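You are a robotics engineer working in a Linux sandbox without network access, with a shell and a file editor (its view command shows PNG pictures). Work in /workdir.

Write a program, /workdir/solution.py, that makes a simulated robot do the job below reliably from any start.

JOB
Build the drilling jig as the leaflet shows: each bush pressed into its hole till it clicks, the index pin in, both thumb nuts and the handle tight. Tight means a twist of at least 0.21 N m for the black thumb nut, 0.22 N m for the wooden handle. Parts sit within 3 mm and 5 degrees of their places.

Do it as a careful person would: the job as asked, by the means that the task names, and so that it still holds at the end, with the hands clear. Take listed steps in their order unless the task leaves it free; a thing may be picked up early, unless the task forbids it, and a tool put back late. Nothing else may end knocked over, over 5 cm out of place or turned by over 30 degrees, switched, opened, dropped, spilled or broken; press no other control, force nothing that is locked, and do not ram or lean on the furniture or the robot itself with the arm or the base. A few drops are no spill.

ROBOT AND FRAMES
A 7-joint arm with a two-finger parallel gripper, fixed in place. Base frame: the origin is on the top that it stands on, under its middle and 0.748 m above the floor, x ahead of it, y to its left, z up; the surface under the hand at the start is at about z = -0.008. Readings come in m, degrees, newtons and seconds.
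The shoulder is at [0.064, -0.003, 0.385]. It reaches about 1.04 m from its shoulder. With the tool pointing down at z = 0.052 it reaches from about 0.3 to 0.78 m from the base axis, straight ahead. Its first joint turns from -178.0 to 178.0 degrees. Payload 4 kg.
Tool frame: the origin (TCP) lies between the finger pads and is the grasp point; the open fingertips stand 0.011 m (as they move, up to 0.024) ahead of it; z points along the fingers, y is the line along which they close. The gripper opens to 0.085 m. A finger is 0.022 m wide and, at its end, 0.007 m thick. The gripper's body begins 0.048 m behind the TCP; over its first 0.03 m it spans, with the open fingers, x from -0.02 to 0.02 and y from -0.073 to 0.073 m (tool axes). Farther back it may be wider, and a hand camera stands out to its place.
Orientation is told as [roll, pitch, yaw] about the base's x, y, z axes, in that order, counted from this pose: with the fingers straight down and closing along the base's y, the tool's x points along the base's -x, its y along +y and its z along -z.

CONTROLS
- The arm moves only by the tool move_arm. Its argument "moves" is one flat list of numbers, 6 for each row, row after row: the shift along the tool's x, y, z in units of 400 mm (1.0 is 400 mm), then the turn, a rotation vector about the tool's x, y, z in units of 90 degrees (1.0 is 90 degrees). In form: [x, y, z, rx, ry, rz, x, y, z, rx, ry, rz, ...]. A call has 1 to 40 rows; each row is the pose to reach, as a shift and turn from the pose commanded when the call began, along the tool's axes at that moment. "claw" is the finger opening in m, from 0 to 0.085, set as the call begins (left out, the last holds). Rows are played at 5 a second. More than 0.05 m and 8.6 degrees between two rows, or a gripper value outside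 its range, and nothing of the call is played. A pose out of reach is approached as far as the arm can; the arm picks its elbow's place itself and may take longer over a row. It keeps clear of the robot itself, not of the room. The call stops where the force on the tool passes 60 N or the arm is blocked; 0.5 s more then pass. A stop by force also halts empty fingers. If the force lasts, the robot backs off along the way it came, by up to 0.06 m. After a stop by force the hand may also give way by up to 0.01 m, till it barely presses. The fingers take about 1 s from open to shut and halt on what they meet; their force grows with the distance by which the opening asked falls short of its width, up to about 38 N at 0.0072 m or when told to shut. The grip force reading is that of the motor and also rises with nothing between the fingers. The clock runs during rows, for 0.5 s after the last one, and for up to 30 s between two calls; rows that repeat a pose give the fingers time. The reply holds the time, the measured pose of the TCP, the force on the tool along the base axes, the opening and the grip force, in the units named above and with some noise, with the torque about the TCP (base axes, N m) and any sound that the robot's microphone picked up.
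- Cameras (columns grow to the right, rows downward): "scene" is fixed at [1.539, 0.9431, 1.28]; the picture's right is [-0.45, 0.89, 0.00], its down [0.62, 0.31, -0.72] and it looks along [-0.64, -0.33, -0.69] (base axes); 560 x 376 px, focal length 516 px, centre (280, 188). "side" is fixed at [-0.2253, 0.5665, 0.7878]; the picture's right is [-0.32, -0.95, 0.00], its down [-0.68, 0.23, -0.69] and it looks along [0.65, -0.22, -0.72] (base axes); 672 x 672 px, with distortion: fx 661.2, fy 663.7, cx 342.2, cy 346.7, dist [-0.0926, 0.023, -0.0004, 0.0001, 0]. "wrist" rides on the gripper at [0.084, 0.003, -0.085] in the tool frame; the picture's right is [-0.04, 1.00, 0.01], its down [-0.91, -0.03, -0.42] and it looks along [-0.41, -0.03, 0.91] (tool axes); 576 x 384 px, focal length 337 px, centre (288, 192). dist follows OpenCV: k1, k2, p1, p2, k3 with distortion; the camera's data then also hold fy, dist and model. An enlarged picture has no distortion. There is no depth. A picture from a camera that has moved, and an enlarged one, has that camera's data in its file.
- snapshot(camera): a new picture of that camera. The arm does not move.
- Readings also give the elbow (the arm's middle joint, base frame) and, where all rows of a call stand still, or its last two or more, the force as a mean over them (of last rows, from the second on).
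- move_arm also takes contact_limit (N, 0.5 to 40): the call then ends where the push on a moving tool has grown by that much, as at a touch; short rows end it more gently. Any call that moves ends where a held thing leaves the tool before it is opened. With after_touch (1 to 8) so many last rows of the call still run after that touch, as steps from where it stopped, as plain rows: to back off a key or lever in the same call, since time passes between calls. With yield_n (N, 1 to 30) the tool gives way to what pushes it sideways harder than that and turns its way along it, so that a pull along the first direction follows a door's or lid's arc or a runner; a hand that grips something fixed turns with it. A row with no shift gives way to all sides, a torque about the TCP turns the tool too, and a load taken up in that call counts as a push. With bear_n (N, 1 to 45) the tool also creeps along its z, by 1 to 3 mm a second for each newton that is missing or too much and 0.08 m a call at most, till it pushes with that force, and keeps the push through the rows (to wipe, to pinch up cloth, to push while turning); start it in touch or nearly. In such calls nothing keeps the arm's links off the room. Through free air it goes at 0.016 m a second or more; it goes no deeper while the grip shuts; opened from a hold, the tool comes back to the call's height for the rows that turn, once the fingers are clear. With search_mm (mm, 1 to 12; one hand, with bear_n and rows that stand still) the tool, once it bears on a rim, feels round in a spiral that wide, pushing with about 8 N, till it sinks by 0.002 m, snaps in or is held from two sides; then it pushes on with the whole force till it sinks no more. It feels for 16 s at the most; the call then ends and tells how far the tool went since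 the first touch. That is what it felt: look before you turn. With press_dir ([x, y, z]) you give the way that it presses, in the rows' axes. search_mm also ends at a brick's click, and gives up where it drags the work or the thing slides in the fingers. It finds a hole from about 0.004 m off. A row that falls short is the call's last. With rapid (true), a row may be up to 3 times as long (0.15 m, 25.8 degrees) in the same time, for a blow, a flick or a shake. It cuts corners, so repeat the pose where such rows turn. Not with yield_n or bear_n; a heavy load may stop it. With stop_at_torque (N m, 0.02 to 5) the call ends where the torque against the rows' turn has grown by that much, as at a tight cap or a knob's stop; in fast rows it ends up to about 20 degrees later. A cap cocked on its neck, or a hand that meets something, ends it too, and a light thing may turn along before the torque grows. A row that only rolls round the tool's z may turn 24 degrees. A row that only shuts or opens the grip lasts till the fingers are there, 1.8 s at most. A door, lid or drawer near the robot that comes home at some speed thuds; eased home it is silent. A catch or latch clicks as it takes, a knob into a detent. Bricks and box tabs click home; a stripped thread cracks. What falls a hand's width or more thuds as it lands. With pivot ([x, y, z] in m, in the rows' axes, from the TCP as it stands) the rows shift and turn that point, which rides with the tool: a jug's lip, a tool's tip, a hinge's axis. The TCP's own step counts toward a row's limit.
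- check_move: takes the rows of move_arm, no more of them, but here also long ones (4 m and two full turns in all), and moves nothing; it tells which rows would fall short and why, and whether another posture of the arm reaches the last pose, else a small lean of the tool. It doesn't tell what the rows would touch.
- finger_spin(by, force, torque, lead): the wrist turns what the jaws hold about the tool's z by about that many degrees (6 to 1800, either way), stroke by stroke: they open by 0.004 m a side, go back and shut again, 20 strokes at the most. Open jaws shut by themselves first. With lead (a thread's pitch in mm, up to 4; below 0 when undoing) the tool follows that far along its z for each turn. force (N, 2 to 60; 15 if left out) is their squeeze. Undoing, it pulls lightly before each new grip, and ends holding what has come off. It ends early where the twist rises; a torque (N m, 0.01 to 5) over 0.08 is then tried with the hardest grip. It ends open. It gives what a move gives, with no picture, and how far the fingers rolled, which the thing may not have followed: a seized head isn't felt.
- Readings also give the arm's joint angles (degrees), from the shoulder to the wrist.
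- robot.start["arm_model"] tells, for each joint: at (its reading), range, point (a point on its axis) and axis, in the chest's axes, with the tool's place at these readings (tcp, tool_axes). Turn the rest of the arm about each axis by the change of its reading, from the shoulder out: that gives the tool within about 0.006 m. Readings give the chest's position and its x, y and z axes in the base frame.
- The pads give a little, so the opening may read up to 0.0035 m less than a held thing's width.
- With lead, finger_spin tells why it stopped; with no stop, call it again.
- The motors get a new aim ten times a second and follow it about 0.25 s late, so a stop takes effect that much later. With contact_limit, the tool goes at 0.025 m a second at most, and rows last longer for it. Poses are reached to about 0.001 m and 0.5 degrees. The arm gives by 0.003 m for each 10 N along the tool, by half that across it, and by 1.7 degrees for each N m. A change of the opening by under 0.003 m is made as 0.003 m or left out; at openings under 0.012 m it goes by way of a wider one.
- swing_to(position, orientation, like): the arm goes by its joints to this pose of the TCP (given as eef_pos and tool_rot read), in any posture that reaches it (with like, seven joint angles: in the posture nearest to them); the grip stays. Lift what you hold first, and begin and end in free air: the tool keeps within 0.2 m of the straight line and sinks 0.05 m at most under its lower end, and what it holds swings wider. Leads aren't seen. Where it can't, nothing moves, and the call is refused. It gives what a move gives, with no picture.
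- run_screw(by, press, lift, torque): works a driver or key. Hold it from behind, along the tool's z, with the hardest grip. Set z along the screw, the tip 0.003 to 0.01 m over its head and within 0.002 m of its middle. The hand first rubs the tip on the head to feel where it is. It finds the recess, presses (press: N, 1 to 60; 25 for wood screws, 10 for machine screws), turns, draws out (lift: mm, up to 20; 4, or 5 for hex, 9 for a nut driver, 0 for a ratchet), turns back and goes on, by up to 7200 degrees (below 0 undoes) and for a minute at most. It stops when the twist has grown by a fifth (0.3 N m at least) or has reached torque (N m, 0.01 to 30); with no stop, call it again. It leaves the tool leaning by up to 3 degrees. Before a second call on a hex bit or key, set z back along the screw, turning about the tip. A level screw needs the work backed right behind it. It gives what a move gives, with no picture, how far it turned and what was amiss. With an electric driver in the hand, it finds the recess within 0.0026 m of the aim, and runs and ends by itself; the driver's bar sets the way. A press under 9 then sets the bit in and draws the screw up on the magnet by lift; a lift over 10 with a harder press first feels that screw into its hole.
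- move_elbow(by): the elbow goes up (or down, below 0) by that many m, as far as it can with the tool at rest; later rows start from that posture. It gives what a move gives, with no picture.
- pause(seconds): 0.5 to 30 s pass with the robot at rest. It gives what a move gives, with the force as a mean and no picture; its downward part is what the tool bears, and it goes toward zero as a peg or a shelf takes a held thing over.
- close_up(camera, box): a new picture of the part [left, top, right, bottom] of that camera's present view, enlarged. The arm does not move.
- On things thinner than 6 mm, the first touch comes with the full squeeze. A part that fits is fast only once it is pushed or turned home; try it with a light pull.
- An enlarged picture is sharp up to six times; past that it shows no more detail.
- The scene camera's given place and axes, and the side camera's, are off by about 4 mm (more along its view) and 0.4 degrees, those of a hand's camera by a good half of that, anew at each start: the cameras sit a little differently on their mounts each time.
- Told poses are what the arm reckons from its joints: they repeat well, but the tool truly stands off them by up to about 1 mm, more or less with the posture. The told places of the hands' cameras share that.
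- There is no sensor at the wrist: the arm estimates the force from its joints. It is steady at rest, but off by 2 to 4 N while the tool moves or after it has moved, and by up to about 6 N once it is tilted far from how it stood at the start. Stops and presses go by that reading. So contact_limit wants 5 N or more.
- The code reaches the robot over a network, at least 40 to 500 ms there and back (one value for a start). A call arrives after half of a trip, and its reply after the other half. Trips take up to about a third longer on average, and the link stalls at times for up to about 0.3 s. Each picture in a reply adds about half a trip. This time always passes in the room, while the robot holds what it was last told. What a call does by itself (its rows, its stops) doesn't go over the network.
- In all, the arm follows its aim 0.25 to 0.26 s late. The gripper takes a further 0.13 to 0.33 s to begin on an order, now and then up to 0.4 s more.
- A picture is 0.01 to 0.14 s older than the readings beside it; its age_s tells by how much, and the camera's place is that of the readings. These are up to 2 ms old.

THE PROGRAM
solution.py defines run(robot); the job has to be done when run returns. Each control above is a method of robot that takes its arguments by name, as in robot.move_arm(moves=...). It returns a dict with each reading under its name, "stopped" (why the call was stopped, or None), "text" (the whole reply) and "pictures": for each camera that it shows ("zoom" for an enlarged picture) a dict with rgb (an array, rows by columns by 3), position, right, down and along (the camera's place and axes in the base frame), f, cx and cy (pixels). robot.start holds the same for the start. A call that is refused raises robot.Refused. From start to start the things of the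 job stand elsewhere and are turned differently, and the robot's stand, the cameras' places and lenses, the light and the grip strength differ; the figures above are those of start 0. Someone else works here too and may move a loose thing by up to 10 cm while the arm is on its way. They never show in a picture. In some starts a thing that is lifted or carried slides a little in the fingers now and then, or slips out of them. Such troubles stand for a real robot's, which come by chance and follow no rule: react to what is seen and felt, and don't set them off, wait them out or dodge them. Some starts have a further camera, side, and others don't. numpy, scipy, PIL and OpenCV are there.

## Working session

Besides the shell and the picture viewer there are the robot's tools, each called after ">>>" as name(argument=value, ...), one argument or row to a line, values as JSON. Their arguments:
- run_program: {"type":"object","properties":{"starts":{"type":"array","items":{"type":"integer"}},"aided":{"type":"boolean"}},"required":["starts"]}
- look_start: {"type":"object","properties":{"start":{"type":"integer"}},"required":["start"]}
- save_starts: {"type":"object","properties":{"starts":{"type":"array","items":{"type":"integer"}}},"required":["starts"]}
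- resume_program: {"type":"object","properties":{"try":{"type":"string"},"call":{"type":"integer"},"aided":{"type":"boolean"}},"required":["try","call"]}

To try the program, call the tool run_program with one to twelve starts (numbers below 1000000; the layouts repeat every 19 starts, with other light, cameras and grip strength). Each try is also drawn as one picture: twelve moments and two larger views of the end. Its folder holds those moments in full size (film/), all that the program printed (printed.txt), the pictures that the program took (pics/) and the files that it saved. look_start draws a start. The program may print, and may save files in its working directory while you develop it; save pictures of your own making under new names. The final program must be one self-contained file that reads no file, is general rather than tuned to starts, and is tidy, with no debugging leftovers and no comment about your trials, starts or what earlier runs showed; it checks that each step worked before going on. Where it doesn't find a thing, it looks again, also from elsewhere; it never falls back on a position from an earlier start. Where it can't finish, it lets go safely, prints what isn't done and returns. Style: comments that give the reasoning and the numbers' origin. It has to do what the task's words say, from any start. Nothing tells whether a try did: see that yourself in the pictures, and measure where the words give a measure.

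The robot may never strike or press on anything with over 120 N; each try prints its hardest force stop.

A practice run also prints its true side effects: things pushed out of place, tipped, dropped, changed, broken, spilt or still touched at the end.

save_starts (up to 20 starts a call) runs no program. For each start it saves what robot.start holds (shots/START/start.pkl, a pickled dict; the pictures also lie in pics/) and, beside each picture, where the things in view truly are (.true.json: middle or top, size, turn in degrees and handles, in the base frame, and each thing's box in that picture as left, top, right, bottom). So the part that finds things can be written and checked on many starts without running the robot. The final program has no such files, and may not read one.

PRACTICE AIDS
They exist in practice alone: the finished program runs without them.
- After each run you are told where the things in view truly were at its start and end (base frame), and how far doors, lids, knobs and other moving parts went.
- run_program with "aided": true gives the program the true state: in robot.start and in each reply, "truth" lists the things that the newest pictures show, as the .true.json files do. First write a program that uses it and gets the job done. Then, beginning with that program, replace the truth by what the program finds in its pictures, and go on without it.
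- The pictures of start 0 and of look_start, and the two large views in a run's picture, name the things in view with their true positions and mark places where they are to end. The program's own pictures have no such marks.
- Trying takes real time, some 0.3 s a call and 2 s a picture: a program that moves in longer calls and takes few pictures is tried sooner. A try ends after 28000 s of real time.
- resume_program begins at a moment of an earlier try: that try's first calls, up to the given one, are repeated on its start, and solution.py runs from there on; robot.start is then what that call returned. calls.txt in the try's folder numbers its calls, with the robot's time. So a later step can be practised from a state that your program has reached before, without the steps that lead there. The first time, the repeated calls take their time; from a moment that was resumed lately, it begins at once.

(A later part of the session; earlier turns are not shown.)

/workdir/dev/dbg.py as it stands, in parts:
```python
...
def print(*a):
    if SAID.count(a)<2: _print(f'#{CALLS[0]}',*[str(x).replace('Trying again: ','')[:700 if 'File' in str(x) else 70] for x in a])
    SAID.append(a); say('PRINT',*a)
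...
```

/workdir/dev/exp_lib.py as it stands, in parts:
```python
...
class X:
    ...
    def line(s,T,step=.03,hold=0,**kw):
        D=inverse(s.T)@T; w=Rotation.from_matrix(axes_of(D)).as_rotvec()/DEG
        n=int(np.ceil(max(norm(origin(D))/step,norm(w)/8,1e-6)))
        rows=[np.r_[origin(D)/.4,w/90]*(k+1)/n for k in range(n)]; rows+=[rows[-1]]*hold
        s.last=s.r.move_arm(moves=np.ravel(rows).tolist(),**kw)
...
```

>>> run_program(
  starts=[300,301,302,303,304,305,306,307,308,309,310,311],
  aided=false,
)

```text
start 300: the program ran to its end; ended at 2110 s after 872 calls; force stops 0; side effects: none; picture: runs/026_start300/film.png
truly, at the start (base frame, m): jig plate middle [0.432, -0.132, 0.026], turned 27.0 degrees; red index pin middle [0.32, 0.042, 0.015], turned 119.0 degrees; beech fence middle [0.595, -0.016, 0.004], turned -49.0 degrees; aluminium spacer middle [0.718, -0.172, -0.001], turned -17.0 degrees; aluminium spacer middle [0.611, -0.157, -0.001], turned -166.0 degrees; gold drill bush middle [0.171, -0.103, 0.004], turned -64.0 degrees; gold drill bush middle [0.348, 0.276, 0.004], turned -177.0 degrees; silver drill bush middle [0.163, 0.085, 0.004], turned 101.0 degrees; silver drill bush middle [0.356, 0.194, 0.004], turned 61.0 degrees; silver drill bush middle [0.395, 0.234, 0.004], turned 51.0 degrees; silver drill bush middle [0.251, -0.079, 0.004], turned 28.0 degrees; gold drill bush middle [0.37, 0.0, 0.004], turned -60.0 degrees; black thumb nut middle [0.459, -0.309, 0.004], turned -104.0 degrees; black thumb nut middle [0.527, -0.221, 0.004], turned -55.0 degrees; wooden handle middle [0.614, -0.285, 0.013], turned -71.0 degrees; leaflet middle [0.668, 0.138, 0.127], turned -50.0 degrees
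truly, at the end (base frame, m): jig plate middle [0.432, -0.132, 0.026], turned 26.0 degrees; red index pin middle [0.348, -0.213, 0.021], turned 103.0 degrees; beech fence middle [0.417, -0.1, 0.028], turned 27.0 degrees; aluminium spacer middle [0.493, -0.062, 0.041], turned -42.0 degrees; aluminium spacer middle [0.34, -0.138, 0.041], turned 139.0 degrees; gold drill bush middle [0.548, -0.113, 0.017], turned -112.0 degrees; gold drill bush middle [0.376, -0.199, 0.017], turned 29.0 degrees; silver drill bush middle [0.491, -0.142, 0.017], turned 97.0 degrees; silver drill bush middle [0.434, -0.17, 0.017], turned 114.0 degrees; silver drill bush middle [0.462, -0.156, 0.017], turned -166.0 degrees; silver drill bush middle [0.52, -0.128, 0.017], turned 52.0 degrees; gold drill bush middle [0.405, -0.185, 0.017], turned -143.0 degrees; black thumb nut middle [0.493, -0.063, 0.054], turned -90.0 degrees; black thumb nut middle [0.341, -0.138, 0.054], turned -90.0 degrees; wooden handle middle [0.417, -0.101, 0.068], turned -41.0 degrees; leaflet middle [0.668, 0.138, 0.127], turned -50.0 degrees
The jig is built.

start 301: the program ran to its end; ended at 2193 s after 837 calls; force stops 0; side effects: none; picture: runs/026_start301/film.png
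truly, at the start (base frame, m): jig plate middle [0.06, -0.567, 0.025], turned 41.0 degrees; red index pin middle [-0.153, -0.383, 0.014], turned 112.0 degrees; beech fence middle [0.19, -0.383, 0.003], turned -40.0 degrees; aluminium spacer middle [0.282, -0.545, -0.002], turned 67.0 degrees; aluminium spacer middle [0.296, -0.397, -0.002], turned 126.0 degrees; gold drill bush middle [0.07, -0.222, 0.003], turned 21.0 degrees; gold drill bush middle [0.023, -0.391, 0.003], turned -124.0 degrees; silver drill bush middle [-0.18, -0.209, 0.003], turned 164.0 degrees; silver drill bush middle [-0.087, -0.499, 0.003], turned 117.0 degrees; silver drill bush middle [0.013, -0.261, 0.003], turned 118.0 degrees; silver drill bush middle [-0.018, -0.442, 0.003], turned 69.0 degrees; gold drill bush middle [-0.016, -0.211, 0.003], turned -77.0 degrees; black thumb nut middle [0.362, -0.484, 0.003], turned -87.0 degrees; black thumb nut middle [0.413, -0.77, 0.003], turned 52.0 degrees; wooden handle middle [0.408, -0.582, 0.012], turned 56.0 degrees; drilled block middle [-0.066, -0.311, 0.005], turned -40.0 degrees
truly, at the end (base frame, m): jig plate middle [0.06, -0.567, 0.025], turned 41.0 degrees; red index pin middle [-0.001, -0.667, 0.02], turned 124.0 degrees; beech fence middle [0.037, -0.541, 0.027], turned -139.0 degrees; aluminium spacer middle [-0.027, -0.596, 0.04], turned 34.0 degrees; aluminium spacer middle [0.101, -0.486, 0.04], turned 95.0 degrees; gold drill bush middle [0.047, -0.625, 0.016], turned 38.0 degrees; gold drill bush middle [0.022, -0.646, 0.016], turned 10.0 degrees; silver drill bush middle [0.143, -0.541, 0.016], turned -154.0 degrees; silver drill bush middle [0.071, -0.604, 0.016], turned -45.0 degrees; silver drill bush middle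 [0.095, -0.583, 0.016], turned 90.0 degrees; silver drill bush middle [0.119, -0.562, 0.016], turned -17.0 degrees; gold drill bush middle [0.168, -0.52, 0.016], turned -143.0 degrees; black thumb nut middle [-0.027, -0.596, 0.053], turned -128.0 degrees; black thumb nut middle [0.101, -0.485, 0.053], turned 5.0 degrees; wooden handle middle [0.037, -0.54, 0.067], turned -22.0 degrees; drilled block middle [-0.066, -0.311, 0.005], turned -40.0 degrees
Trying again: the gold bush slipped out of the fingers.
Trying again: the gold bush is not where it was.
The jig is built.

start 302: the program ran to its end; ended at 1742 s after 735 calls; force stops 0; side effects: none; picture: runs/026_start302/film.png
truly, at the start (base frame, m): jig plate middle [0.511, 0.24, 0.031], turned -14.0 degrees; red index pin middle [0.199, 0.394, 0.02], turned 79.0 degrees; beech fence middle [0.438, 0.369, 0.009], turned 168.0 degrees; aluminium spacer middle [0.805, 0.314, 0.004], turned -86.0 degrees; aluminium spacer middle [0.594, 0.433, 0.004], turned -39.0 degrees; gold drill bush middle [0.399, 0.057, 0.009], turned 21.0 degrees; gold drill bush middle [0.313, 0.168, 0.009], turned 96.0 degrees; silver drill bush middle [0.338, 0.281, 0.009], turned -96.0 degrees; silver drill bush middle [0.234, 0.013, 0.009], turned 79.0 degrees; silver drill bush middle [0.12, 0.4, 0.009], turned -21.0 degrees; silver drill bush middle [0.252, 0.34, 0.009], turned -44.0 degrees; gold drill bush middle [0.323, 0.23, 0.009], turned 168.0 degrees; black thumb nut middle [0.653, 0.02, 0.009], turned 171.0 degrees; black thumb nut middle [0.564, 0.105, 0.009], turned -13.0 degrees; wooden handle middle [0.757, 0.155, 0.018], turned 116.0 degrees
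truly, at the end (base frame, m): jig plate middle [0.511, 0.241, 0.031], turned -14.0 degrees; red index pin middle [0.394, 0.235, 0.026], turned 83.0 degrees; beech fence middle [0.521, 0.275, 0.033], turned 165.0 degrees; aluminium spacer middle [0.603, 0.253, 0.046], turned -161.0 degrees; aluminium spacer middle [0.438, 0.295, 0.046], turned -37.0 degrees; gold drill bush middle [0.611, 0.179, 0.022], turned -78.0 degrees; gold drill bush middle [0.456, 0.219, 0.022], turned 61.0 degrees; silver drill bush middle [0.487, 0.211, 0.022], turned -45.0 degrees; silver drill bush middle [0.58, 0.187, 0.022], turned -28.0 degrees; silver drill bush middle [0.549, 0.195, 0.022], turned -29.0 degrees; silver drill bush middle [0.518, 0.203, 0.022], turned -42.0 degrees; gold drill bush middle [0.425, 0.226, 0.022], turned -46.0 degrees; black thumb nut middle [0.602, 0.254, 0.059], turned -169.0 degrees; black thumb nut middle [0.438, 0.296, 0.059], turned -5.0 degrees; wooden handle middle [0.52, 0.275, 0.073], turned 101.0 degrees; leaflet middle [0.358, 0.543, 0.132], turned -2.0 degrees
The jig is built.

start 303: the program ran to its end; ended at 2262 s after 881 calls; force stops 0; side effects: none; picture: runs/026_start303/film.png
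truly, at the start (base frame, m): jig plate middle [0.551, 0.151, 0.026], turned 43.0 degrees; red index pin middle [0.44, 0.029, 0.015], turned -148.0 degrees; beech fence middle [0.47, 0.253, 0.004], turned -144.0 degrees; aluminium spacer middle [0.575, -0.054, -0.001], turned -100.0 degrees; aluminium spacer middle [0.66, 0.467, -0.001], turned 19.0 degrees; gold drill bush middle [0.51, -0.017, 0.004], turned -110.0 degrees; gold drill bush middle [0.678, 0.11, 0.004], turned -172.0 degrees; silver drill bush middle [0.399, -0.21, 0.004], turned -138.0 degrees; silver drill bush middle [0.529, -0.131, 0.004], turned 148.0 degrees; silver drill bush middle [0.596, -0.185, 0.004], turned 171.0 degrees; silver drill bush middle [0.239, -0.052, 0.004], turned 73.0 degrees; gold drill bush middle [0.309, 0.088, 0.004], turned -11.0 degrees; black thumb nut middle [0.666, 0.278, 0.004], turned 134.0 degrees; black thumb nut middle [0.706, 0.412, 0.004], turned -22.0 degrees; wooden handle middle [0.74, 0.326, 0.013], turned 17.0 degrees; leaflet middle [0.376, 0.362, 0.128], turned 41.0 degrees
truly, at the end (base frame, m): jig plate middle [0.551, 0.151, 0.026], turned 43.0 degrees; red index pin middle [0.492, 0.049, 0.021], turned -146.0 degrees; beech fence middle [0.527, 0.177, 0.028], turned -137.0 degrees; aluminium spacer middle [0.465, 0.119, 0.041], turned -105.0 degrees; aluminium spacer middle [0.589, 0.235, 0.041], turned 0.0 degrees; gold drill bush middle [0.657, 0.202, 0.017], turned -81.0 degrees; gold drill bush middle [0.539, 0.093, 0.017], turned 99.0 degrees; silver drill bush middle [0.633, 0.18, 0.017], turned -79.0 degrees; silver drill bush middle [0.586, 0.136, 0.017], turned 88.0 degrees; silver drill bush middle [0.563, 0.115, 0.017], turned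 158.0 degrees; silver drill bush middle [0.61, 0.158, 0.017], turned -149.0 degrees; gold drill bush middle [0.516, 0.071, 0.017], turned -105.0 degrees; black thumb nut middle [0.465, 0.119, 0.054], turned 108.0 degrees; black thumb nut middle [0.589, 0.235, 0.054], turned -35.0 degrees; wooden handle middle [0.527, 0.177, 0.068], turned -41.0 degrees; leaflet middle [0.376, 0.362, 0.128], turned 41.0 degrees
Trying again: the silver bush slipped out of the fingers.
Trying again: the silver bush is not where it was.
Trying again: the silver bush slipped out of the fingers.
The jig is built.

start 304: the program ran to its end; ended at 1755 s after 741 calls; force stops 0; side effects: none; picture: runs/026_start304/film.png
truly, at the start (base frame, m): jig plate middle [0.413, 0.254, 0.023], turned -176.0 degrees; red index pin middle [0.81, 0.407, 0.012], turned 61.0 degrees; beech fence middle [0.456, 0.151, 0.001], turned -179.0 degrees; aluminium spacer middle [0.075, 0.409, -0.004], turned 122.0 degrees; aluminium spacer middle [0.235, 0.529, -0.004], turned 118.0 degrees; gold drill bush middle [0.444, 0.36, 0.001], turned 60.0 degrees; gold drill bush middle [0.764, 0.163, 0.001], turned -34.0 degrees; silver drill bush middle [0.689, 0.133, 0.001], turned -140.0 degrees; silver drill bush middle [0.432, 0.437, 0.001], turned -28.0 degrees; silver drill bush middle [0.643, 0.203, 0.001], turned -73.0 degrees; silver drill bush middle [0.526, 0.361, 0.001], turned 78.0 degrees; gold drill bush middle [0.631, 0.385, 0.001], turned -17.0 degrees; black thumb nut middle [0.387, 0.377, 0.001], turned -173.0 degrees; black thumb nut middle [0.057, 0.355, 0.001], turned 72.0 degrees; wooden handle middle [0.193, 0.301, 0.01], turned 45.0 degrees
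truly, at the end (base frame, m): jig plate middle [0.414, 0.254, 0.023], turned -176.0 degrees; red index pin middle [0.522, 0.298, 0.018], turned -81.0 degrees; beech fence middle [0.417, 0.219, 0.025], turned -176.0 degrees; aluminium spacer middle [0.332, 0.213, 0.038], turned 99.0 degrees; aluminium spacer middle [0.501, 0.226, 0.038], turned 112.0 degrees; gold drill bush middle [0.491, 0.295, 0.014], turned 131.0 degrees; gold drill bush middle [0.299, 0.281, 0.014], turned 19.0 degrees; silver drill bush middle [0.331, 0.283, 0.014], turned -136.0 degrees; silver drill bush middle [0.395, 0.288, 0.014], turned -14.0 degrees; silver drill bush middle [0.427, 0.29, 0.014], turned 109.0 degrees; silver drill bush middle [0.363, 0.286, 0.014], turned 141.0 degrees; gold drill bush middle [0.459, 0.293, 0.014], turned -7.0 degrees; black thumb nut middle [0.501, 0.226, 0.051], turned 147.0 degrees; black thumb nut middle [0.331, 0.213, 0.051], turned 9.0 degrees; wooden handle middle [0.416, 0.219, 0.065], turned 77.0 degrees; leaflet middle [0.483, -0.028, 0.125], turned -179.0 degrees
Trying again: the silver bush is not where it was.
The jig is built.

start 305: the program ran to its end; ended at 1922 s after 744 calls; force stops 0; side effects: none; picture: runs/026_start305/film.png
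truly, at the start (base frame, m): jig plate middle [0.534, 0.14, 0.025], turned 40.0 degrees; red index pin middle [0.483, -0.107, 0.014], turned -146.0 degrees; beech fence middle [0.521, 0.287, 0.003], turned 46.0 degrees; aluminium spacer middle [0.656, 0.317, -0.002], turned 129.0 degrees; aluminium spacer middle [0.679, 0.139, -0.002], turned -8.0 degrees; gold drill bush middle [0.368, 0.013, 0.003], turned -138.0 degrees; gold drill bush middle [0.345, 0.052, 0.003], turned 169.0 degrees; silver drill bush middle [0.293, 0.026, 0.003], turned 118.0 degrees; silver drill bush middle [0.255, -0.131, 0.003], turned -28.0 degrees; silver drill bush middle [0.468, -0.193, 0.003], turned -173.0 degrees; silver drill bush middle [0.324, 0.127, 0.003], turned -55.0 degrees; gold drill bush middle [0.53, -0.126, 0.003], turned -161.0 degrees; black thumb nut middle [0.739, 0.28, 0.003], turned 24.0 degrees; black thumb nut middle [0.661, 0.37, 0.003], turned 109.0 degrees; wooden handle middle [0.784, 0.11, 0.012], turned -37.0 degrees; leaflet middle [0.277, 0.292, 0.127], turned 43.0 degrees
truly, at the end (base frame, m): jig plate middle [0.533, 0.14, 0.025], turned 40.0 degrees; red index pin middle [0.47, 0.042, 0.02], turned -133.0 degrees; beech fence middle [0.51, 0.167, 0.027], turned 40.0 degrees; aluminium spacer middle [0.446, 0.112, 0.04], turned 63.0 degrees; aluminium spacer middle [0.576, 0.222, 0.04], turned 6.0 degrees; gold drill bush middle [0.519, 0.083, 0.016], turned -33.0 degrees; gold drill bush middle [0.495, 0.062, 0.016], turned 68.0 degrees; silver drill bush middle [0.568, 0.124, 0.016], turned 99.0 degrees; silver drill bush middle [0.544, 0.103, 0.016], turned 86.0 degrees; silver drill bush middle [0.617, 0.165, 0.016], turned -150.0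 degrees; silver drill bush middle [0.592, 0.144, 0.016], turned 118.0 degrees; gold drill bush middle [0.641, 0.186, 0.016], turned -64.0 degrees; black thumb nut middle [0.576, 0.222, 0.053], turned 27.0 degrees; black thumb nut middle [0.446, 0.112, 0.053], turned 74.0 degrees; wooden handle middle [0.511, 0.167, 0.067], turned -33.0 degrees; leaflet middle [0.277, 0.292, 0.127], turned 43.0 degrees
Trying again: the silver bush is not where it was.
The jig is built.

start 306: the program ran to its end; ended at 1965 s after 756 calls; force stops 0; side effects: none; picture: runs/026_start306/film.png
truly, at the start (base frame, m): jig plate middle [0.171, -0.552, 0.028], turned -46.0 degrees; red index pin middle [-0.198, -0.35, 0.017], turned 152.0 degrees; beech fence middle [0.309, -0.525, 0.006], turned -43.0 degrees; aluminium spacer middle [0.491, -0.577, 0.001], turned 42.0 degrees; aluminium spacer middle [0.032, -0.592, 0.001], turned 87.0 degrees; gold drill bush middle [0.073, -0.331, 0.006], turned -64.0 degrees; gold drill bush middle [-0.008, -0.57, 0.006], turned -74.0 degrees; silver drill bush middle [0.073, -0.645, 0.006], turned 76.0 degrees; silver drill bush middle [0.194, -0.399, 0.006], turned 29.0 degrees; silver drill bush middle [0.027, -0.258, 0.006], turned 1.0 degrees; silver drill bush middle [0.152, -0.336, 0.006], turned -120.0 degrees; gold drill bush middle [-0.045, -0.61, 0.006], turned -34.0 degrees; black thumb nut middle [0.317, -0.756, 0.006], turned -26.0 degrees; black thumb nut middle [0.161, -0.712, 0.006], turned 161.0 degrees; wooden handle middle [0.39, -0.729, 0.015], turned -108.0 degrees; drilled block middle [-0.033, -0.399, 0.008], turned -46.0 degrees
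truly, at the end (base frame, m): jig plate middle [0.171, -0.552, 0.028], turned -46.0 degrees; red index pin middle [0.069, -0.494, 0.023], turned -148.0 degrees; beech fence middle [0.197, -0.528, 0.03], turned -47.0 degrees; aluminium spacer middle [0.138, -0.467, 0.043], turned -48.0 degrees; aluminium spacer middle [0.256, -0.59, 0.043], turned 86.0 degrees; gold drill bush middle [0.091, -0.518, 0.019], turned -171.0 degrees; gold drill bush middle [0.113, -0.541, 0.019], turned 16.0 degrees; silver drill bush middle [0.201, -0.634, 0.019], turned 154.0 degrees; silver drill bush middle [0.179, -0.611, 0.019], turned 123.0 degrees; silver drill bush middle [0.135, -0.564, 0.019], turned 121.0 degrees; silver drill bush middle [0.157, -0.588, 0.019], turned 40.0 degrees; gold drill bush middle [0.223, -0.657, 0.019], turned 103.0 degrees; black thumb nut middle [0.138, -0.466, 0.056], turned -65.0 degrees; black thumb nut middle [0.255, -0.589, 0.056], turned 151.0 degrees; wooden handle middle [0.197, -0.528, 0.07], turned -144.0 degrees; leaflet middle [0.362, -0.356, 0.129], turned -48.0 degrees
Trying again: the silver bush is not where it was.
The jig is built.

start 307: the program ran to its end; ended at 1995 s after 768 calls; force stops 0; side effects: none; picture: runs/026_start307/film.png
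truly, at the start (base frame, m): jig plate middle [0.364, -0.152, 0.022], turned -173.0 degrees; red index pin middle [0.509, -0.295, 0.011], turned 144.0 degrees; beech fence middle [0.337, -0.262, 0.0], turned 3.0 degrees; aluminium spacer middle [0.074, -0.354, -0.005], turned -6.0 degrees; aluminium spacer middle [0.117, -0.198, -0.005], turned 141.0 degrees; gold drill bush middle [0.778, -0.041, 0.0], turned -51.0 degrees; gold drill bush middle [0.755, -0.096, 0.0], turned 80.0 degrees; silver drill bush middle [0.527, -0.027, 0.0], turned 165.0 degrees; silver drill bush middle [0.401, -0.03, 0.0], turned 154.0 degrees; silver drill bush middle [0.397, 0.037, 0.0], turned -128.0 degrees; silver drill bush middle [0.671, 0.041, 0.0], turned 120.0 degrees; gold drill bush middle [0.583, -0.216, 0.0], turned -8.0 degrees; black thumb nut middle [0.112, -0.439, 0.0], turned 84.0 degrees; black thumb nut middle [0.151, -0.104, 0.0], turned 41.0 degrees; drilled block middle [0.623, -0.104, 0.002], turned -176.0 degrees
truly, at the end (base frame, m): jig plate middle [0.365, -0.152, 0.022], turned -173.0 degrees; red index pin middle [0.471, -0.103, 0.017], turned 153.0 degrees; beech fence middle [0.369, -0.187, 0.023], turned 7.0 degrees; aluminium spacer middle [0.453, -0.176, 0.036], turned 44.0 degrees; aluminium spacer middle [0.284, -0.197, 0.036], turned 147.0 degrees; gold drill bush middle [0.249, -0.131, 0.013], turned 3.0 degrees; gold drill bush middle [0.408, -0.111, 0.013], turned 11.0 degrees; silver drill bush middle [0.376, -0.115, 0.013], turned 11.0 degrees; silver drill bush middle [0.344, -0.119, 0.013], turned 22.0 degrees; silver drill bush middle [0.313, -0.123, 0.013], turned 22.0 degrees; silver drill bush middle [0.281, -0.127, 0.013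], turned 35.0 degrees; gold drill bush middle [0.44, -0.107, 0.013], turned 67.0 degrees; black thumb nut middle [0.285, -0.197, 0.049], turned 140.0 degrees; black thumb nut middle [0.453, -0.176, 0.049], turned 39.0 degrees; wooden handle middle [0.369, -0.187, 0.063], turned 14.0 degrees; leaflet middle [0.393, -0.436, 0.123], turned -176.0 degrees
Trying again: the silver bush is not where it was.
The jig is built.

start 308: the program ran to its end; ended at 1959 s after 799 calls; force stops 0; side effects: none; picture: runs/026_start308/film.png
truly, at the start (base frame, m): jig plate middle [0.55, 0.131, 0.023], turned -135.0 degrees; red index pin middle [0.521, 0.385, 0.012], turned -156.0 degrees; beech fence middle [0.628, 0.056, 0.001], turned -139.0 degrees; aluminium spacer middle [0.247, -0.147, -0.004], turned -72.0 degrees; aluminium spacer middle [0.344, 0.018, -0.004], turned -3.0 degrees; gold drill bush middle [0.731, 0.507, 0.001], turned 116.0 degrees; gold drill bush middle [0.365, 0.154, 0.001], turned -24.0 degrees; silver drill bush middle [0.754, 0.206, 0.001], turned 107.0 degrees; silver drill bush middle [0.856, 0.28, 0.001], turned -53.0 degrees; silver drill bush middle [0.515, 0.243, 0.001], turned -131.0 degrees; silver drill bush middle [0.921, 0.317, 0.001], turned 5.0 degrees; gold drill bush middle [0.525, 0.477, 0.001], turned 134.0 degrees; black thumb nut middle [0.506, -0.088, 0.001], turned 175.0 degrees; black thumb nut middle [0.468, -0.165, 0.001], turned 85.0 degrees; wooden handle middle [0.414, -0.06, 0.01], turned -104.0 degrees; leaflet middle [0.727, -0.059, 0.124], turned -134.0 degrees
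truly, at the end (base frame, m): jig plate middle [0.55, 0.131, 0.023], turned -135.0 degrees; red index pin middle [0.605, 0.234, 0.018], turned -170.0 degrees; beech fence middle [0.575, 0.106, 0.025], turned -135.0 degrees; aluminium spacer middle [0.514, 0.046, 0.038], turned -38.0 degrees; aluminium spacer middle [0.636, 0.166, 0.038], turned 45.0 degrees; gold drill bush middle [0.446, 0.076, 0.014], turned 63.0 degrees; gold drill bush middle [0.582, 0.212, 0.014], turned -75.0 degrees; silver drill bush middle [0.514, 0.144, 0.014], turned 47.0 degrees; silver drill bush middle [0.469, 0.099, 0.014], turned -93.0 degrees; silver drill bush middle [0.537, 0.167, 0.014], turned 166.0 degrees; silver drill bush middle [0.492, 0.122, 0.014], turned 74.0 degrees; gold drill bush middle [0.56, 0.189, 0.014], turned 166.0 degrees; black thumb nut middle [0.635, 0.166, 0.051], turned -174.0 degrees; black thumb nut middle [0.515, 0.046, 0.051], turned 106.0 degrees; wooden handle middle [0.575, 0.106, 0.065], turned -88.0 degrees; leaflet middle [0.727, -0.059, 0.124], turned -134.0 degrees
Trying again: the silver bush slipped out of the fingers.
Trying again: the silver bush slipped out of the fingers.
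The jig is built.

start 309: the program ran to its end; ended at 2041 s after 761 calls; force stops 0; side effects: none; picture: runs/026_start309/film.png
truly, at the start (base frame, m): jig plate middle [0.545, -0.029, 0.025], turned 152.0 degrees; red index pin middle [0.414, -0.19, 0.014], turned -143.0 degrees; beech fence middle [0.424, 0.159, 0.003], turned -138.0 degrees; aluminium spacer middle [0.632, 0.136, -0.002], turned -24.0 degrees; aluminium spacer middle [0.738, 0.029, -0.002], turned -92.0 degrees; gold drill bush middle [0.154, -0.035, 0.003], turned -171.0 degrees; gold drill bush middle [0.41, -0.123, 0.003], turned -124.0 degrees; silver drill bush middle [0.192, -0.175, 0.003], turned -64.0 degrees; silver drill bush middle [0.353, -0.194, 0.003], turned 53.0 degrees; silver drill bush middle [0.296, 0.049, 0.003], turned 144.0 degrees; silver drill bush middle [0.243, -0.007, 0.003], turned 68.0 degrees; gold drill bush middle [0.325, -0.236, 0.003], turned 90.0 degrees; black thumb nut middle [0.74, 0.234, 0.003], turned 101.0 degrees; black thumb nut middle [0.552, 0.323, 0.003], turned 105.0 degrees; wooden handle middle [0.679, 0.207, 0.011], turned -153.0 degrees; leaflet middle [0.307, 0.32, 0.126], turned 40.0 degrees
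truly, at the end (base frame, m): jig plate middle [0.545, -0.029, 0.025], turned 152.0 degrees; red index pin middle [0.661, -0.05, 0.02], turned -138.0 degrees; beech fence middle [0.529, -0.06, 0.027], turned 152.0 degrees; aluminium spacer middle [0.604, -0.099, 0.04], turned -17.0 degrees; aluminium spacer middle [0.454, -0.02, 0.04], turned -5.0 degrees; gold drill bush middle [0.632, -0.035, 0.016], turned 98.0 degrees; gold drill bush middle [0.604, -0.02, 0.016], turned -148.0 degrees; silver drill bush middle [0.491, 0.04, 0.016], turned -32.0 degrees; silver drill bush middle [0.576, -0.005, 0.016], turned 152.0 degrees; silver drill bush middle [0.519, 0.025, 0.016], turned 75.0 degrees; silver drill bush middle [0.547, 0.01, 0.016], turned -46.0 degrees; gold drill bush middle [0.463, 0.055, 0.016], turned -15.0 degrees; black thumb nut middle [0.454, -0.02, 0.053], turned 65.0 degrees; black thumb nut middle [0.604, -0.099, 0.053], turned 49.0 degrees; wooden handle middle [0.529, -0.06, 0.067], turned 42.0 degrees; drilled block middle [0.307, -0.111, 0.005], turned 42.0 degrees
Trying again: the gold bush is not where it was.
The jig is built.

start 310: the program ran to its end; ended at 1750 s after 690 calls; force stops 0; side effects: none; picture: runs/026_start310/film.png
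truly, at the start (base frame, m): jig plate middle [0.495, 0.086, 0.023], turned 42.0 degrees; red index pin middle [0.199, -0.008, 0.012], turned -150.0 degrees; beech fence middle [0.462, 0.21, 0.001], turned 42.0 degrees; aluminium spacer middle [0.79, 0.218, -0.004], turned 128.0 degrees; aluminium spacer middle [0.687, 0.153, -0.004], turned 31.0 degrees; gold drill bush middle [0.594, -0.185, 0.001], turned -112.0 degrees; gold drill bush middle [0.203, -0.232, 0.001], turned 158.0 degrees; silver drill bush middle [0.3, -0.021, 0.001], turned -83.0 degrees; silver drill bush middle [0.424, -0.298, 0.001], turned -7.0 degrees; silver drill bush middle [0.59, -0.06, 0.001], turned 72.0 degrees; silver drill bush middle [0.327, 0.124, 0.001], turned -7.0 degrees; gold drill bush middle [0.284, -0.252, 0.001], turned -174.0 degrees; black thumb nut middle [0.577, 0.01, 0.001], turned 80.0 degrees; black thumb nut middle [0.638, -0.035, 0.001], turned 27.0 degrees; wooden handle middle [0.72, 0.347, 0.01], turned -29.0 degrees; drilled block middle [0.353, -0.13, 0.003], turned 47.0 degrees
truly, at the end (base frame, m): jig plate middle [0.495, 0.086, 0.023], turned 42.0 degrees; red index pin middle [0.435, -0.014, 0.018], turned -150.0 degrees; beech fence middle [0.471, 0.113, 0.025], turned 42.0 degrees; aluminium spacer middle [0.534, 0.169, 0.038], turned 34.0 degrees; aluminium spacer middle [0.408, 0.056, 0.038], turned 15.0 degrees; gold drill bush middle [0.483, 0.028, 0.014], turned -33.0 degrees; gold drill bush middle [0.602, 0.135, 0.014], turned -139.0 degrees; silver drill bush middle [0.506, 0.05, 0.014], turned -35.0 degrees; silver drill bush middle [0.578, 0.114, 0.014], turned 57.0 degrees; silver drill bush middle [0.554, 0.092, 0.014], turned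 76.0 degrees; silver drill bush middle [0.53, 0.071, 0.014], turned 75.0 degrees; gold drill bush middle [0.459, 0.007, 0.014], turned -64.0 degrees; black thumb nut middle [0.408, 0.056, 0.051], turned 67.0 degrees; black thumb nut middle [0.535, 0.169, 0.051], turned 38.0 degrees; wooden handle middle [0.472, 0.113, 0.065], turned -17.0 degrees; leaflet middle [0.277, 0.277, 0.125], turned 46.0 degrees
Trying again: the spacer is not where it was.
The jig is built.

start 311: the program ran to its end; ended at 1802 s after 751 calls; force stops 0; side effects: none; picture: runs/026_start311/film.png
truly, at the start (base frame, m): jig plate middle [0.497, 0.093, 0.026], turned 44.0 degrees; red index pin middle [0.611, -0.048, 0.015], turned -127.0 degrees; beech fence middle [0.411, 0.16, 0.004], turned 44.0 degrees; aluminium spacer middle [0.668, 0.331, -0.001], turned -43.0 degrees; aluminium spacer middle [0.824, 0.326, -0.001], turned -101.0 degrees; gold drill bush middle [0.251, 0.014, 0.004], turned 127.0 degrees; gold drill bush middle [0.311, 0.027, 0.004], turned -66.0 degrees; silver drill bush middle [0.419, -0.239, 0.004], turned 79.0 degrees; silver drill bush middle [0.491, -0.069, 0.004], turned -82.0 degrees; silver drill bush middle [0.231, -0.236, 0.004], turned 26.0 degrees; silver drill bush middle [0.607, 0.035, 0.004], turned -103.0 degrees; gold drill bush middle [0.431, -0.165, 0.004], turned -94.0 degrees; black thumb nut middle [0.804, 0.002, 0.004], turned 125.0 degrees; black thumb nut middle [0.69, 0.268, 0.004], turned -81.0 degrees; wooden handle middle [0.7, 0.072, 0.013], turned 156.0 degrees; leaflet middle [0.291, 0.265, 0.127], turned 44.0 degrees
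truly, at the end (base frame, m): jig plate middle [0.497, 0.093, 0.026], turned 44.0 degrees; red index pin middle [0.442, -0.01, 0.021], turned -124.0 degrees; beech fence middle [0.472, 0.118, 0.028], turned 44.0 degrees; aluminium spacer middle [0.412, 0.059, 0.041], turned -133.0 degrees; aluminium spacer middle [0.533, 0.178, 0.041], turned -40.0 degrees; gold drill bush middle [0.487, 0.035, 0.017], turned 44.0 degrees; gold drill bush middle [0.464, 0.012, 0.017], turned -58.0 degrees; silver drill bush middle [0.556, 0.102, 0.017], turned 73.0 degrees; silver drill bush middle [0.533, 0.079, 0.017], turned -131.0 degrees; silver drill bush middle [0.579, 0.124, 0.017], turned -79.0 degrees; silver drill bush middle [0.51, 0.057, 0.017], turned -30.0 degrees; gold drill bush middle [0.602, 0.146, 0.017], turned -109.0 degrees; black thumb nut middle [0.533, 0.178, 0.054], turned 139.0 degrees; black thumb nut middle [0.412, 0.059, 0.054], turned -121.0 degrees; wooden handle middle [0.473, 0.118, 0.068], turned -51.0 degrees; leaflet middle [0.291, 0.265, 0.127], turned 44.0 degrees
Trying again: the silver bush is not where it was.
The jig is built.
```

```bash
cd /workdir && ls runs/026_start303 && sed -n 1,60p dev/judge.py; cat src/*.py | cmp - solution.py && echo "solution.py == src build"
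```

```text
calls.txt
film
film.png
pics
printed.txt
solution.py
"""judge.py run-number: summary of each try from its own log"""
import sys,glob,re
for d in sorted(glob.glob(f'/workdir/runs/{sys.argv[1]}_*'),key=lambda s:int(s.split('start')[1])):
    try: L=open(d+'/log.txt').read()
    except Exception: print(d,'no log'); continue
    P=re.findall(r'#(\d+) +PRINT (.*)',L)
    print(d.split('/')[-1],'|',' | '.join(f"#{n} {t.replace('Trying again: ','').replace('the ','')[:48]}" for n,t in P[:7]+P[7:][-3:]))
solution.py == src build
```

View /workdir/runs/026_start303/film.png

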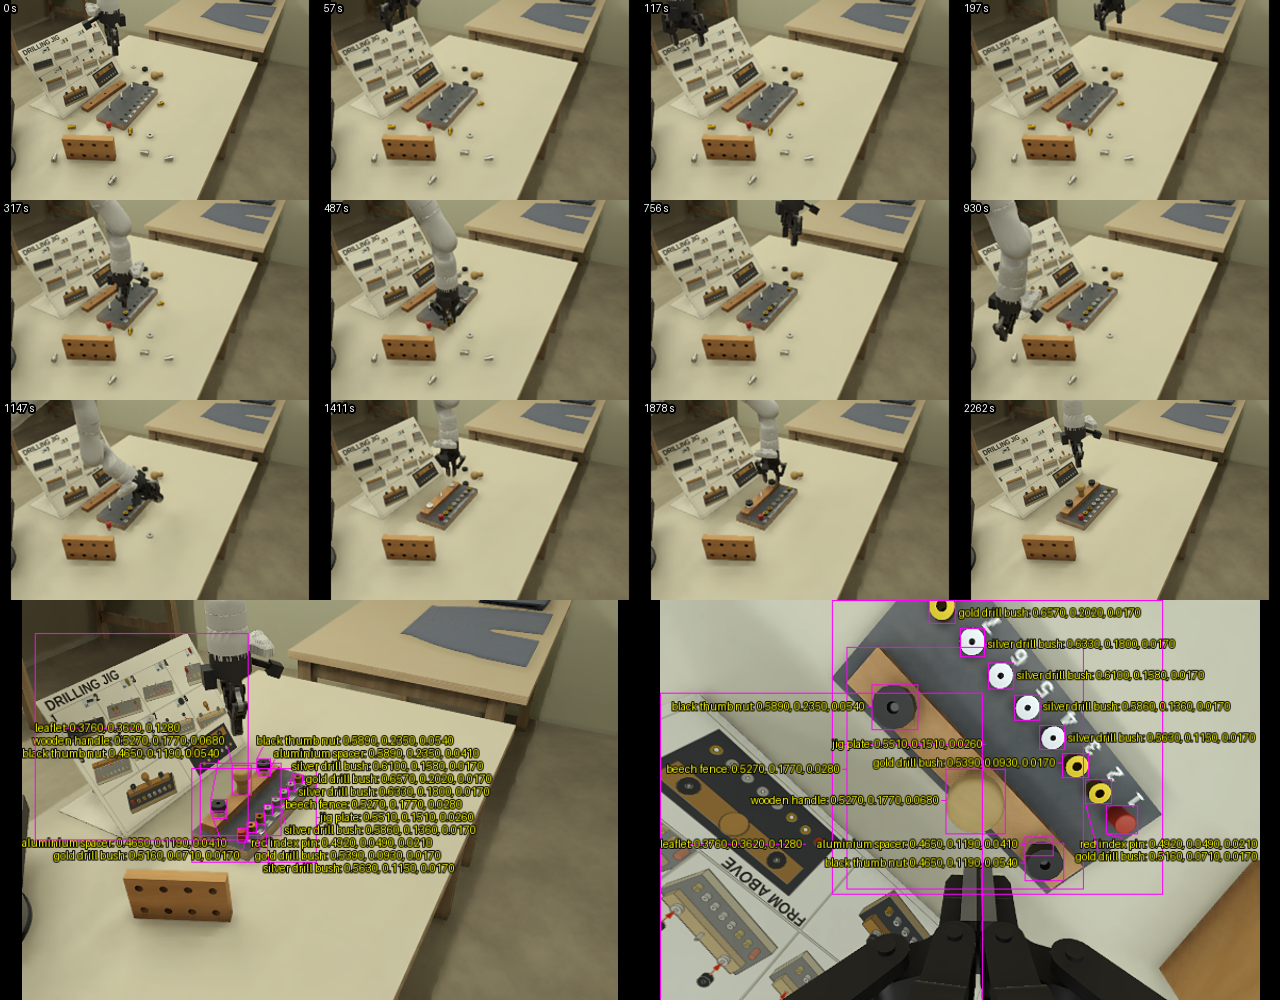

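```bash
cd /workdir && python3 - <<'E'
import tokenize
for t in tokenize.generate_tokens(open('solution.py').readline):
    if t.type==tokenize.COMMENT and '-----' not in t.string and t.start[0]<1620:
        print(t.start[0], t.line.strip()[:130])
E
grep -n "print(" solution.py
```

```text
25 # Geometry. Lengths are in m, angles in radians, and a pose is a 4 x 4 matrix.
31 TOOL_DOWN = np.diag([-1.0, 1.0, -1.0])  # the tool's axes when tool_rot reads zero
114 # The arm's kinematics: robot.start["arm_model"] with all joints turned to zero.
175 # Keeping clear: the robot is a set of balls, the room a set of boxes and cylinders.
180 FAR = 0.05  # clearances beyond this are all alike
218 # The robot's own stand, measured in the fixed cameras' pictures: slab, foot, column, pole.
249 balls += [(-42, y, z, 18) for y in (-12, 12) for z in (-93, -110)]  # the box at the back
250 balls += [(81, 0, -98, 27), (52, 0, -113, 18)]  # the camera and its bracket
251 balls += [(55, y, -152, 26) for y in (-26, 0, 26)]  # the housing above them
352 return q - np.eye(7)[1] * height / 0.6  # lift by the shoulder alone
375 # What the things look like. Sizes are in mm here, measured in enlarged pictures. A shape's
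376 # origin is the middle of its underside as it sits in the finished jig.
379 EDGE_PIECE = 1.5 * MM  # edges are kept as points and tangents so far apart
420 # An end face counts as turned away while it is so flat to the eye that it only mirrors.
529 # The leaflet's page is 420 x 300 mm and leans back by 30 degrees on a foot and two struts.
530 # In the page's frame x runs to the right and y up from the middle of its lower edge. Its
531 # "from above" panel draws the finished jig about this point, at this scale.
548 return Flat(edges, page + stand, sides[:4], 0.3)  # edge on, any straight line would pass for it
556 grip_at: float = 0.0  # height of the middle of the band that the pads take it by
558 grip_depth: float = 0.0  # how far the fingertips go past that middle
559 rests: tuple = ()  # the tilts of its axis at which it can lie, the usual one first
560 max_lean: float = 0.0  # of the tool against the part's axis, when it is fitted
567 PEG_RESTS = 90, 79.4, 0, 180  # on its side, the shank's end may be in the air or on the table
586 # Any batten has long edges, so the fence's count for less than its ends and holes.
618 THREAD, PITCH = 7.5 * MM, 1.25 * MM  # a nut that is just put on has six turns of M8 to go
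627 filled: bool = False  # a part has been put there
628 tight: bool = False  # it has taken the torque
629 done: bool = False  # it is fast, and was felt at its height
633 self.mouth = PLATE_TOP if self.in_hole else STUD_TOP  # where the part begins to go in
634 self.sure_depth = (3 if self.kind is NUT else 7) * MM  # a nut meets the thread at 4.5 mm
635 self.floor = np.clip(self.T[2, 3], PLATE_TOP, PLATE_TOP + FENCE.shape.height)  # beside it
666 # Grips. A hold is the pose of a part in the tool's frame.
669 TIP_GAP = 1.5 * MM  # kept under the fingertips: the tool stands up to 1 mm off its reading
720 # Seeing. Things are found and measured by their edges, which hold in any light; colour
721 # only tells apart the kinds of one shape.
724 DIRECTIONS = 12  # edges are sorted into so many directions
740 self.covered = np.zeros(rgb.shape[:2], np.uint8)  # where the hand is in the way
924 for _ in range(5):  # Gauss-Newton steps that give little weight to stray edges
931 # Straight lines are everywhere, so the edges must be found whichever way they run.
982 # The gleam on bright metal can outdo its outline at first sight, so T itself is tried too.
1157 if in_doubt and (rank < 3 or share > 0.55):  # it may have caught on a gleam
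1166 # The robot's controls.
1170 TOUCH = 6.0  # N; the force reading is off by up to 4 N while the arm moves
1171 CREEP = 0.008  # m/s; a stop comes 0.25 s late, which then adds about 4 N
1195 self.load = None  # the held Thing, with its pose in the tool's frame
1196 self.clicked = False  # whether the microphone has heard a part snap home
1200 self.camera_error, self.tint = np.eye(4), np.ones(3)  # until they are measured
1222 # A call has up to 40 rows, in units of 0.4 m and 90 degrees, 8.6 degrees apart at most.
1282 self.T = picture.T @ inverse(self.told_mount @ self.camera_error)  # the newest reading
1301 # The bench: what lies where, and the looking that keeps that up to date.
1304 TALLEST_THING = 0.28  # the leaflet, with the table's height in doubt
1305 OVER_THE_JIG = 0.14  # with the tool so high, the fingers pass over all but the leaflet
1307 # A thing is looked at 8 degrees above the picture's middle, clear of the fingertips.
1309 # Shares of a thing's edges: a true find shows 0.8 and more of them, a chance one under 0.7.
1320 self.table, self.table_felt = 0.0, False  # the robot stands on it, about
1322 self.emptied = []  # places from which a part was taken
1324 # Before the hand travels on, it rises to this height by the way that it came down.
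1364 # -- Getting about --
1419 # -- Finding things --
1430 # Three rings of views 0.3 m apart cover all that the arm can reach.
1455 table = Solid(pose(np.r_[SHOULDER[:2], self.table]), (1.02, 1.02, 0), True)  # within reach
1485 self.things.append(known)  # it hardly shows edge on, and is too tall to forget
1500 for plate in self.all(PLATE):  # so that nothing built in is taken for a loose part
1508 share -= 0.08  # more freedom makes a chance fit better
1552 # -- Measuring --
1563 self.view(origin(arm.T) * [1, 1, 0], 0.56, (10, 0, 20))  # for another background
1587 # A head is drawn 9.5 mm wide; a ring at 3.4 mm misses both its rim and its bore.
1596 self.arm.tint = self.arm.tint * paper / paper[1]  # white paper shows the light's colour
1601 # Taking parts up and putting them down.
1604 LET_GO = 7 * MM  # by which the fingers open to let a part go
1605 SECOND_GRIP = 30.0  # the cost of having to put a part down and take it anew
1856:                print(f"Trying again: {setback}.")
2053:            print(f"Not done: {', '.join(left) or 'all of the jig'}.")
2055:            print("The jig is built.")
2063:        print(f"Giving up: {reason}.")
```

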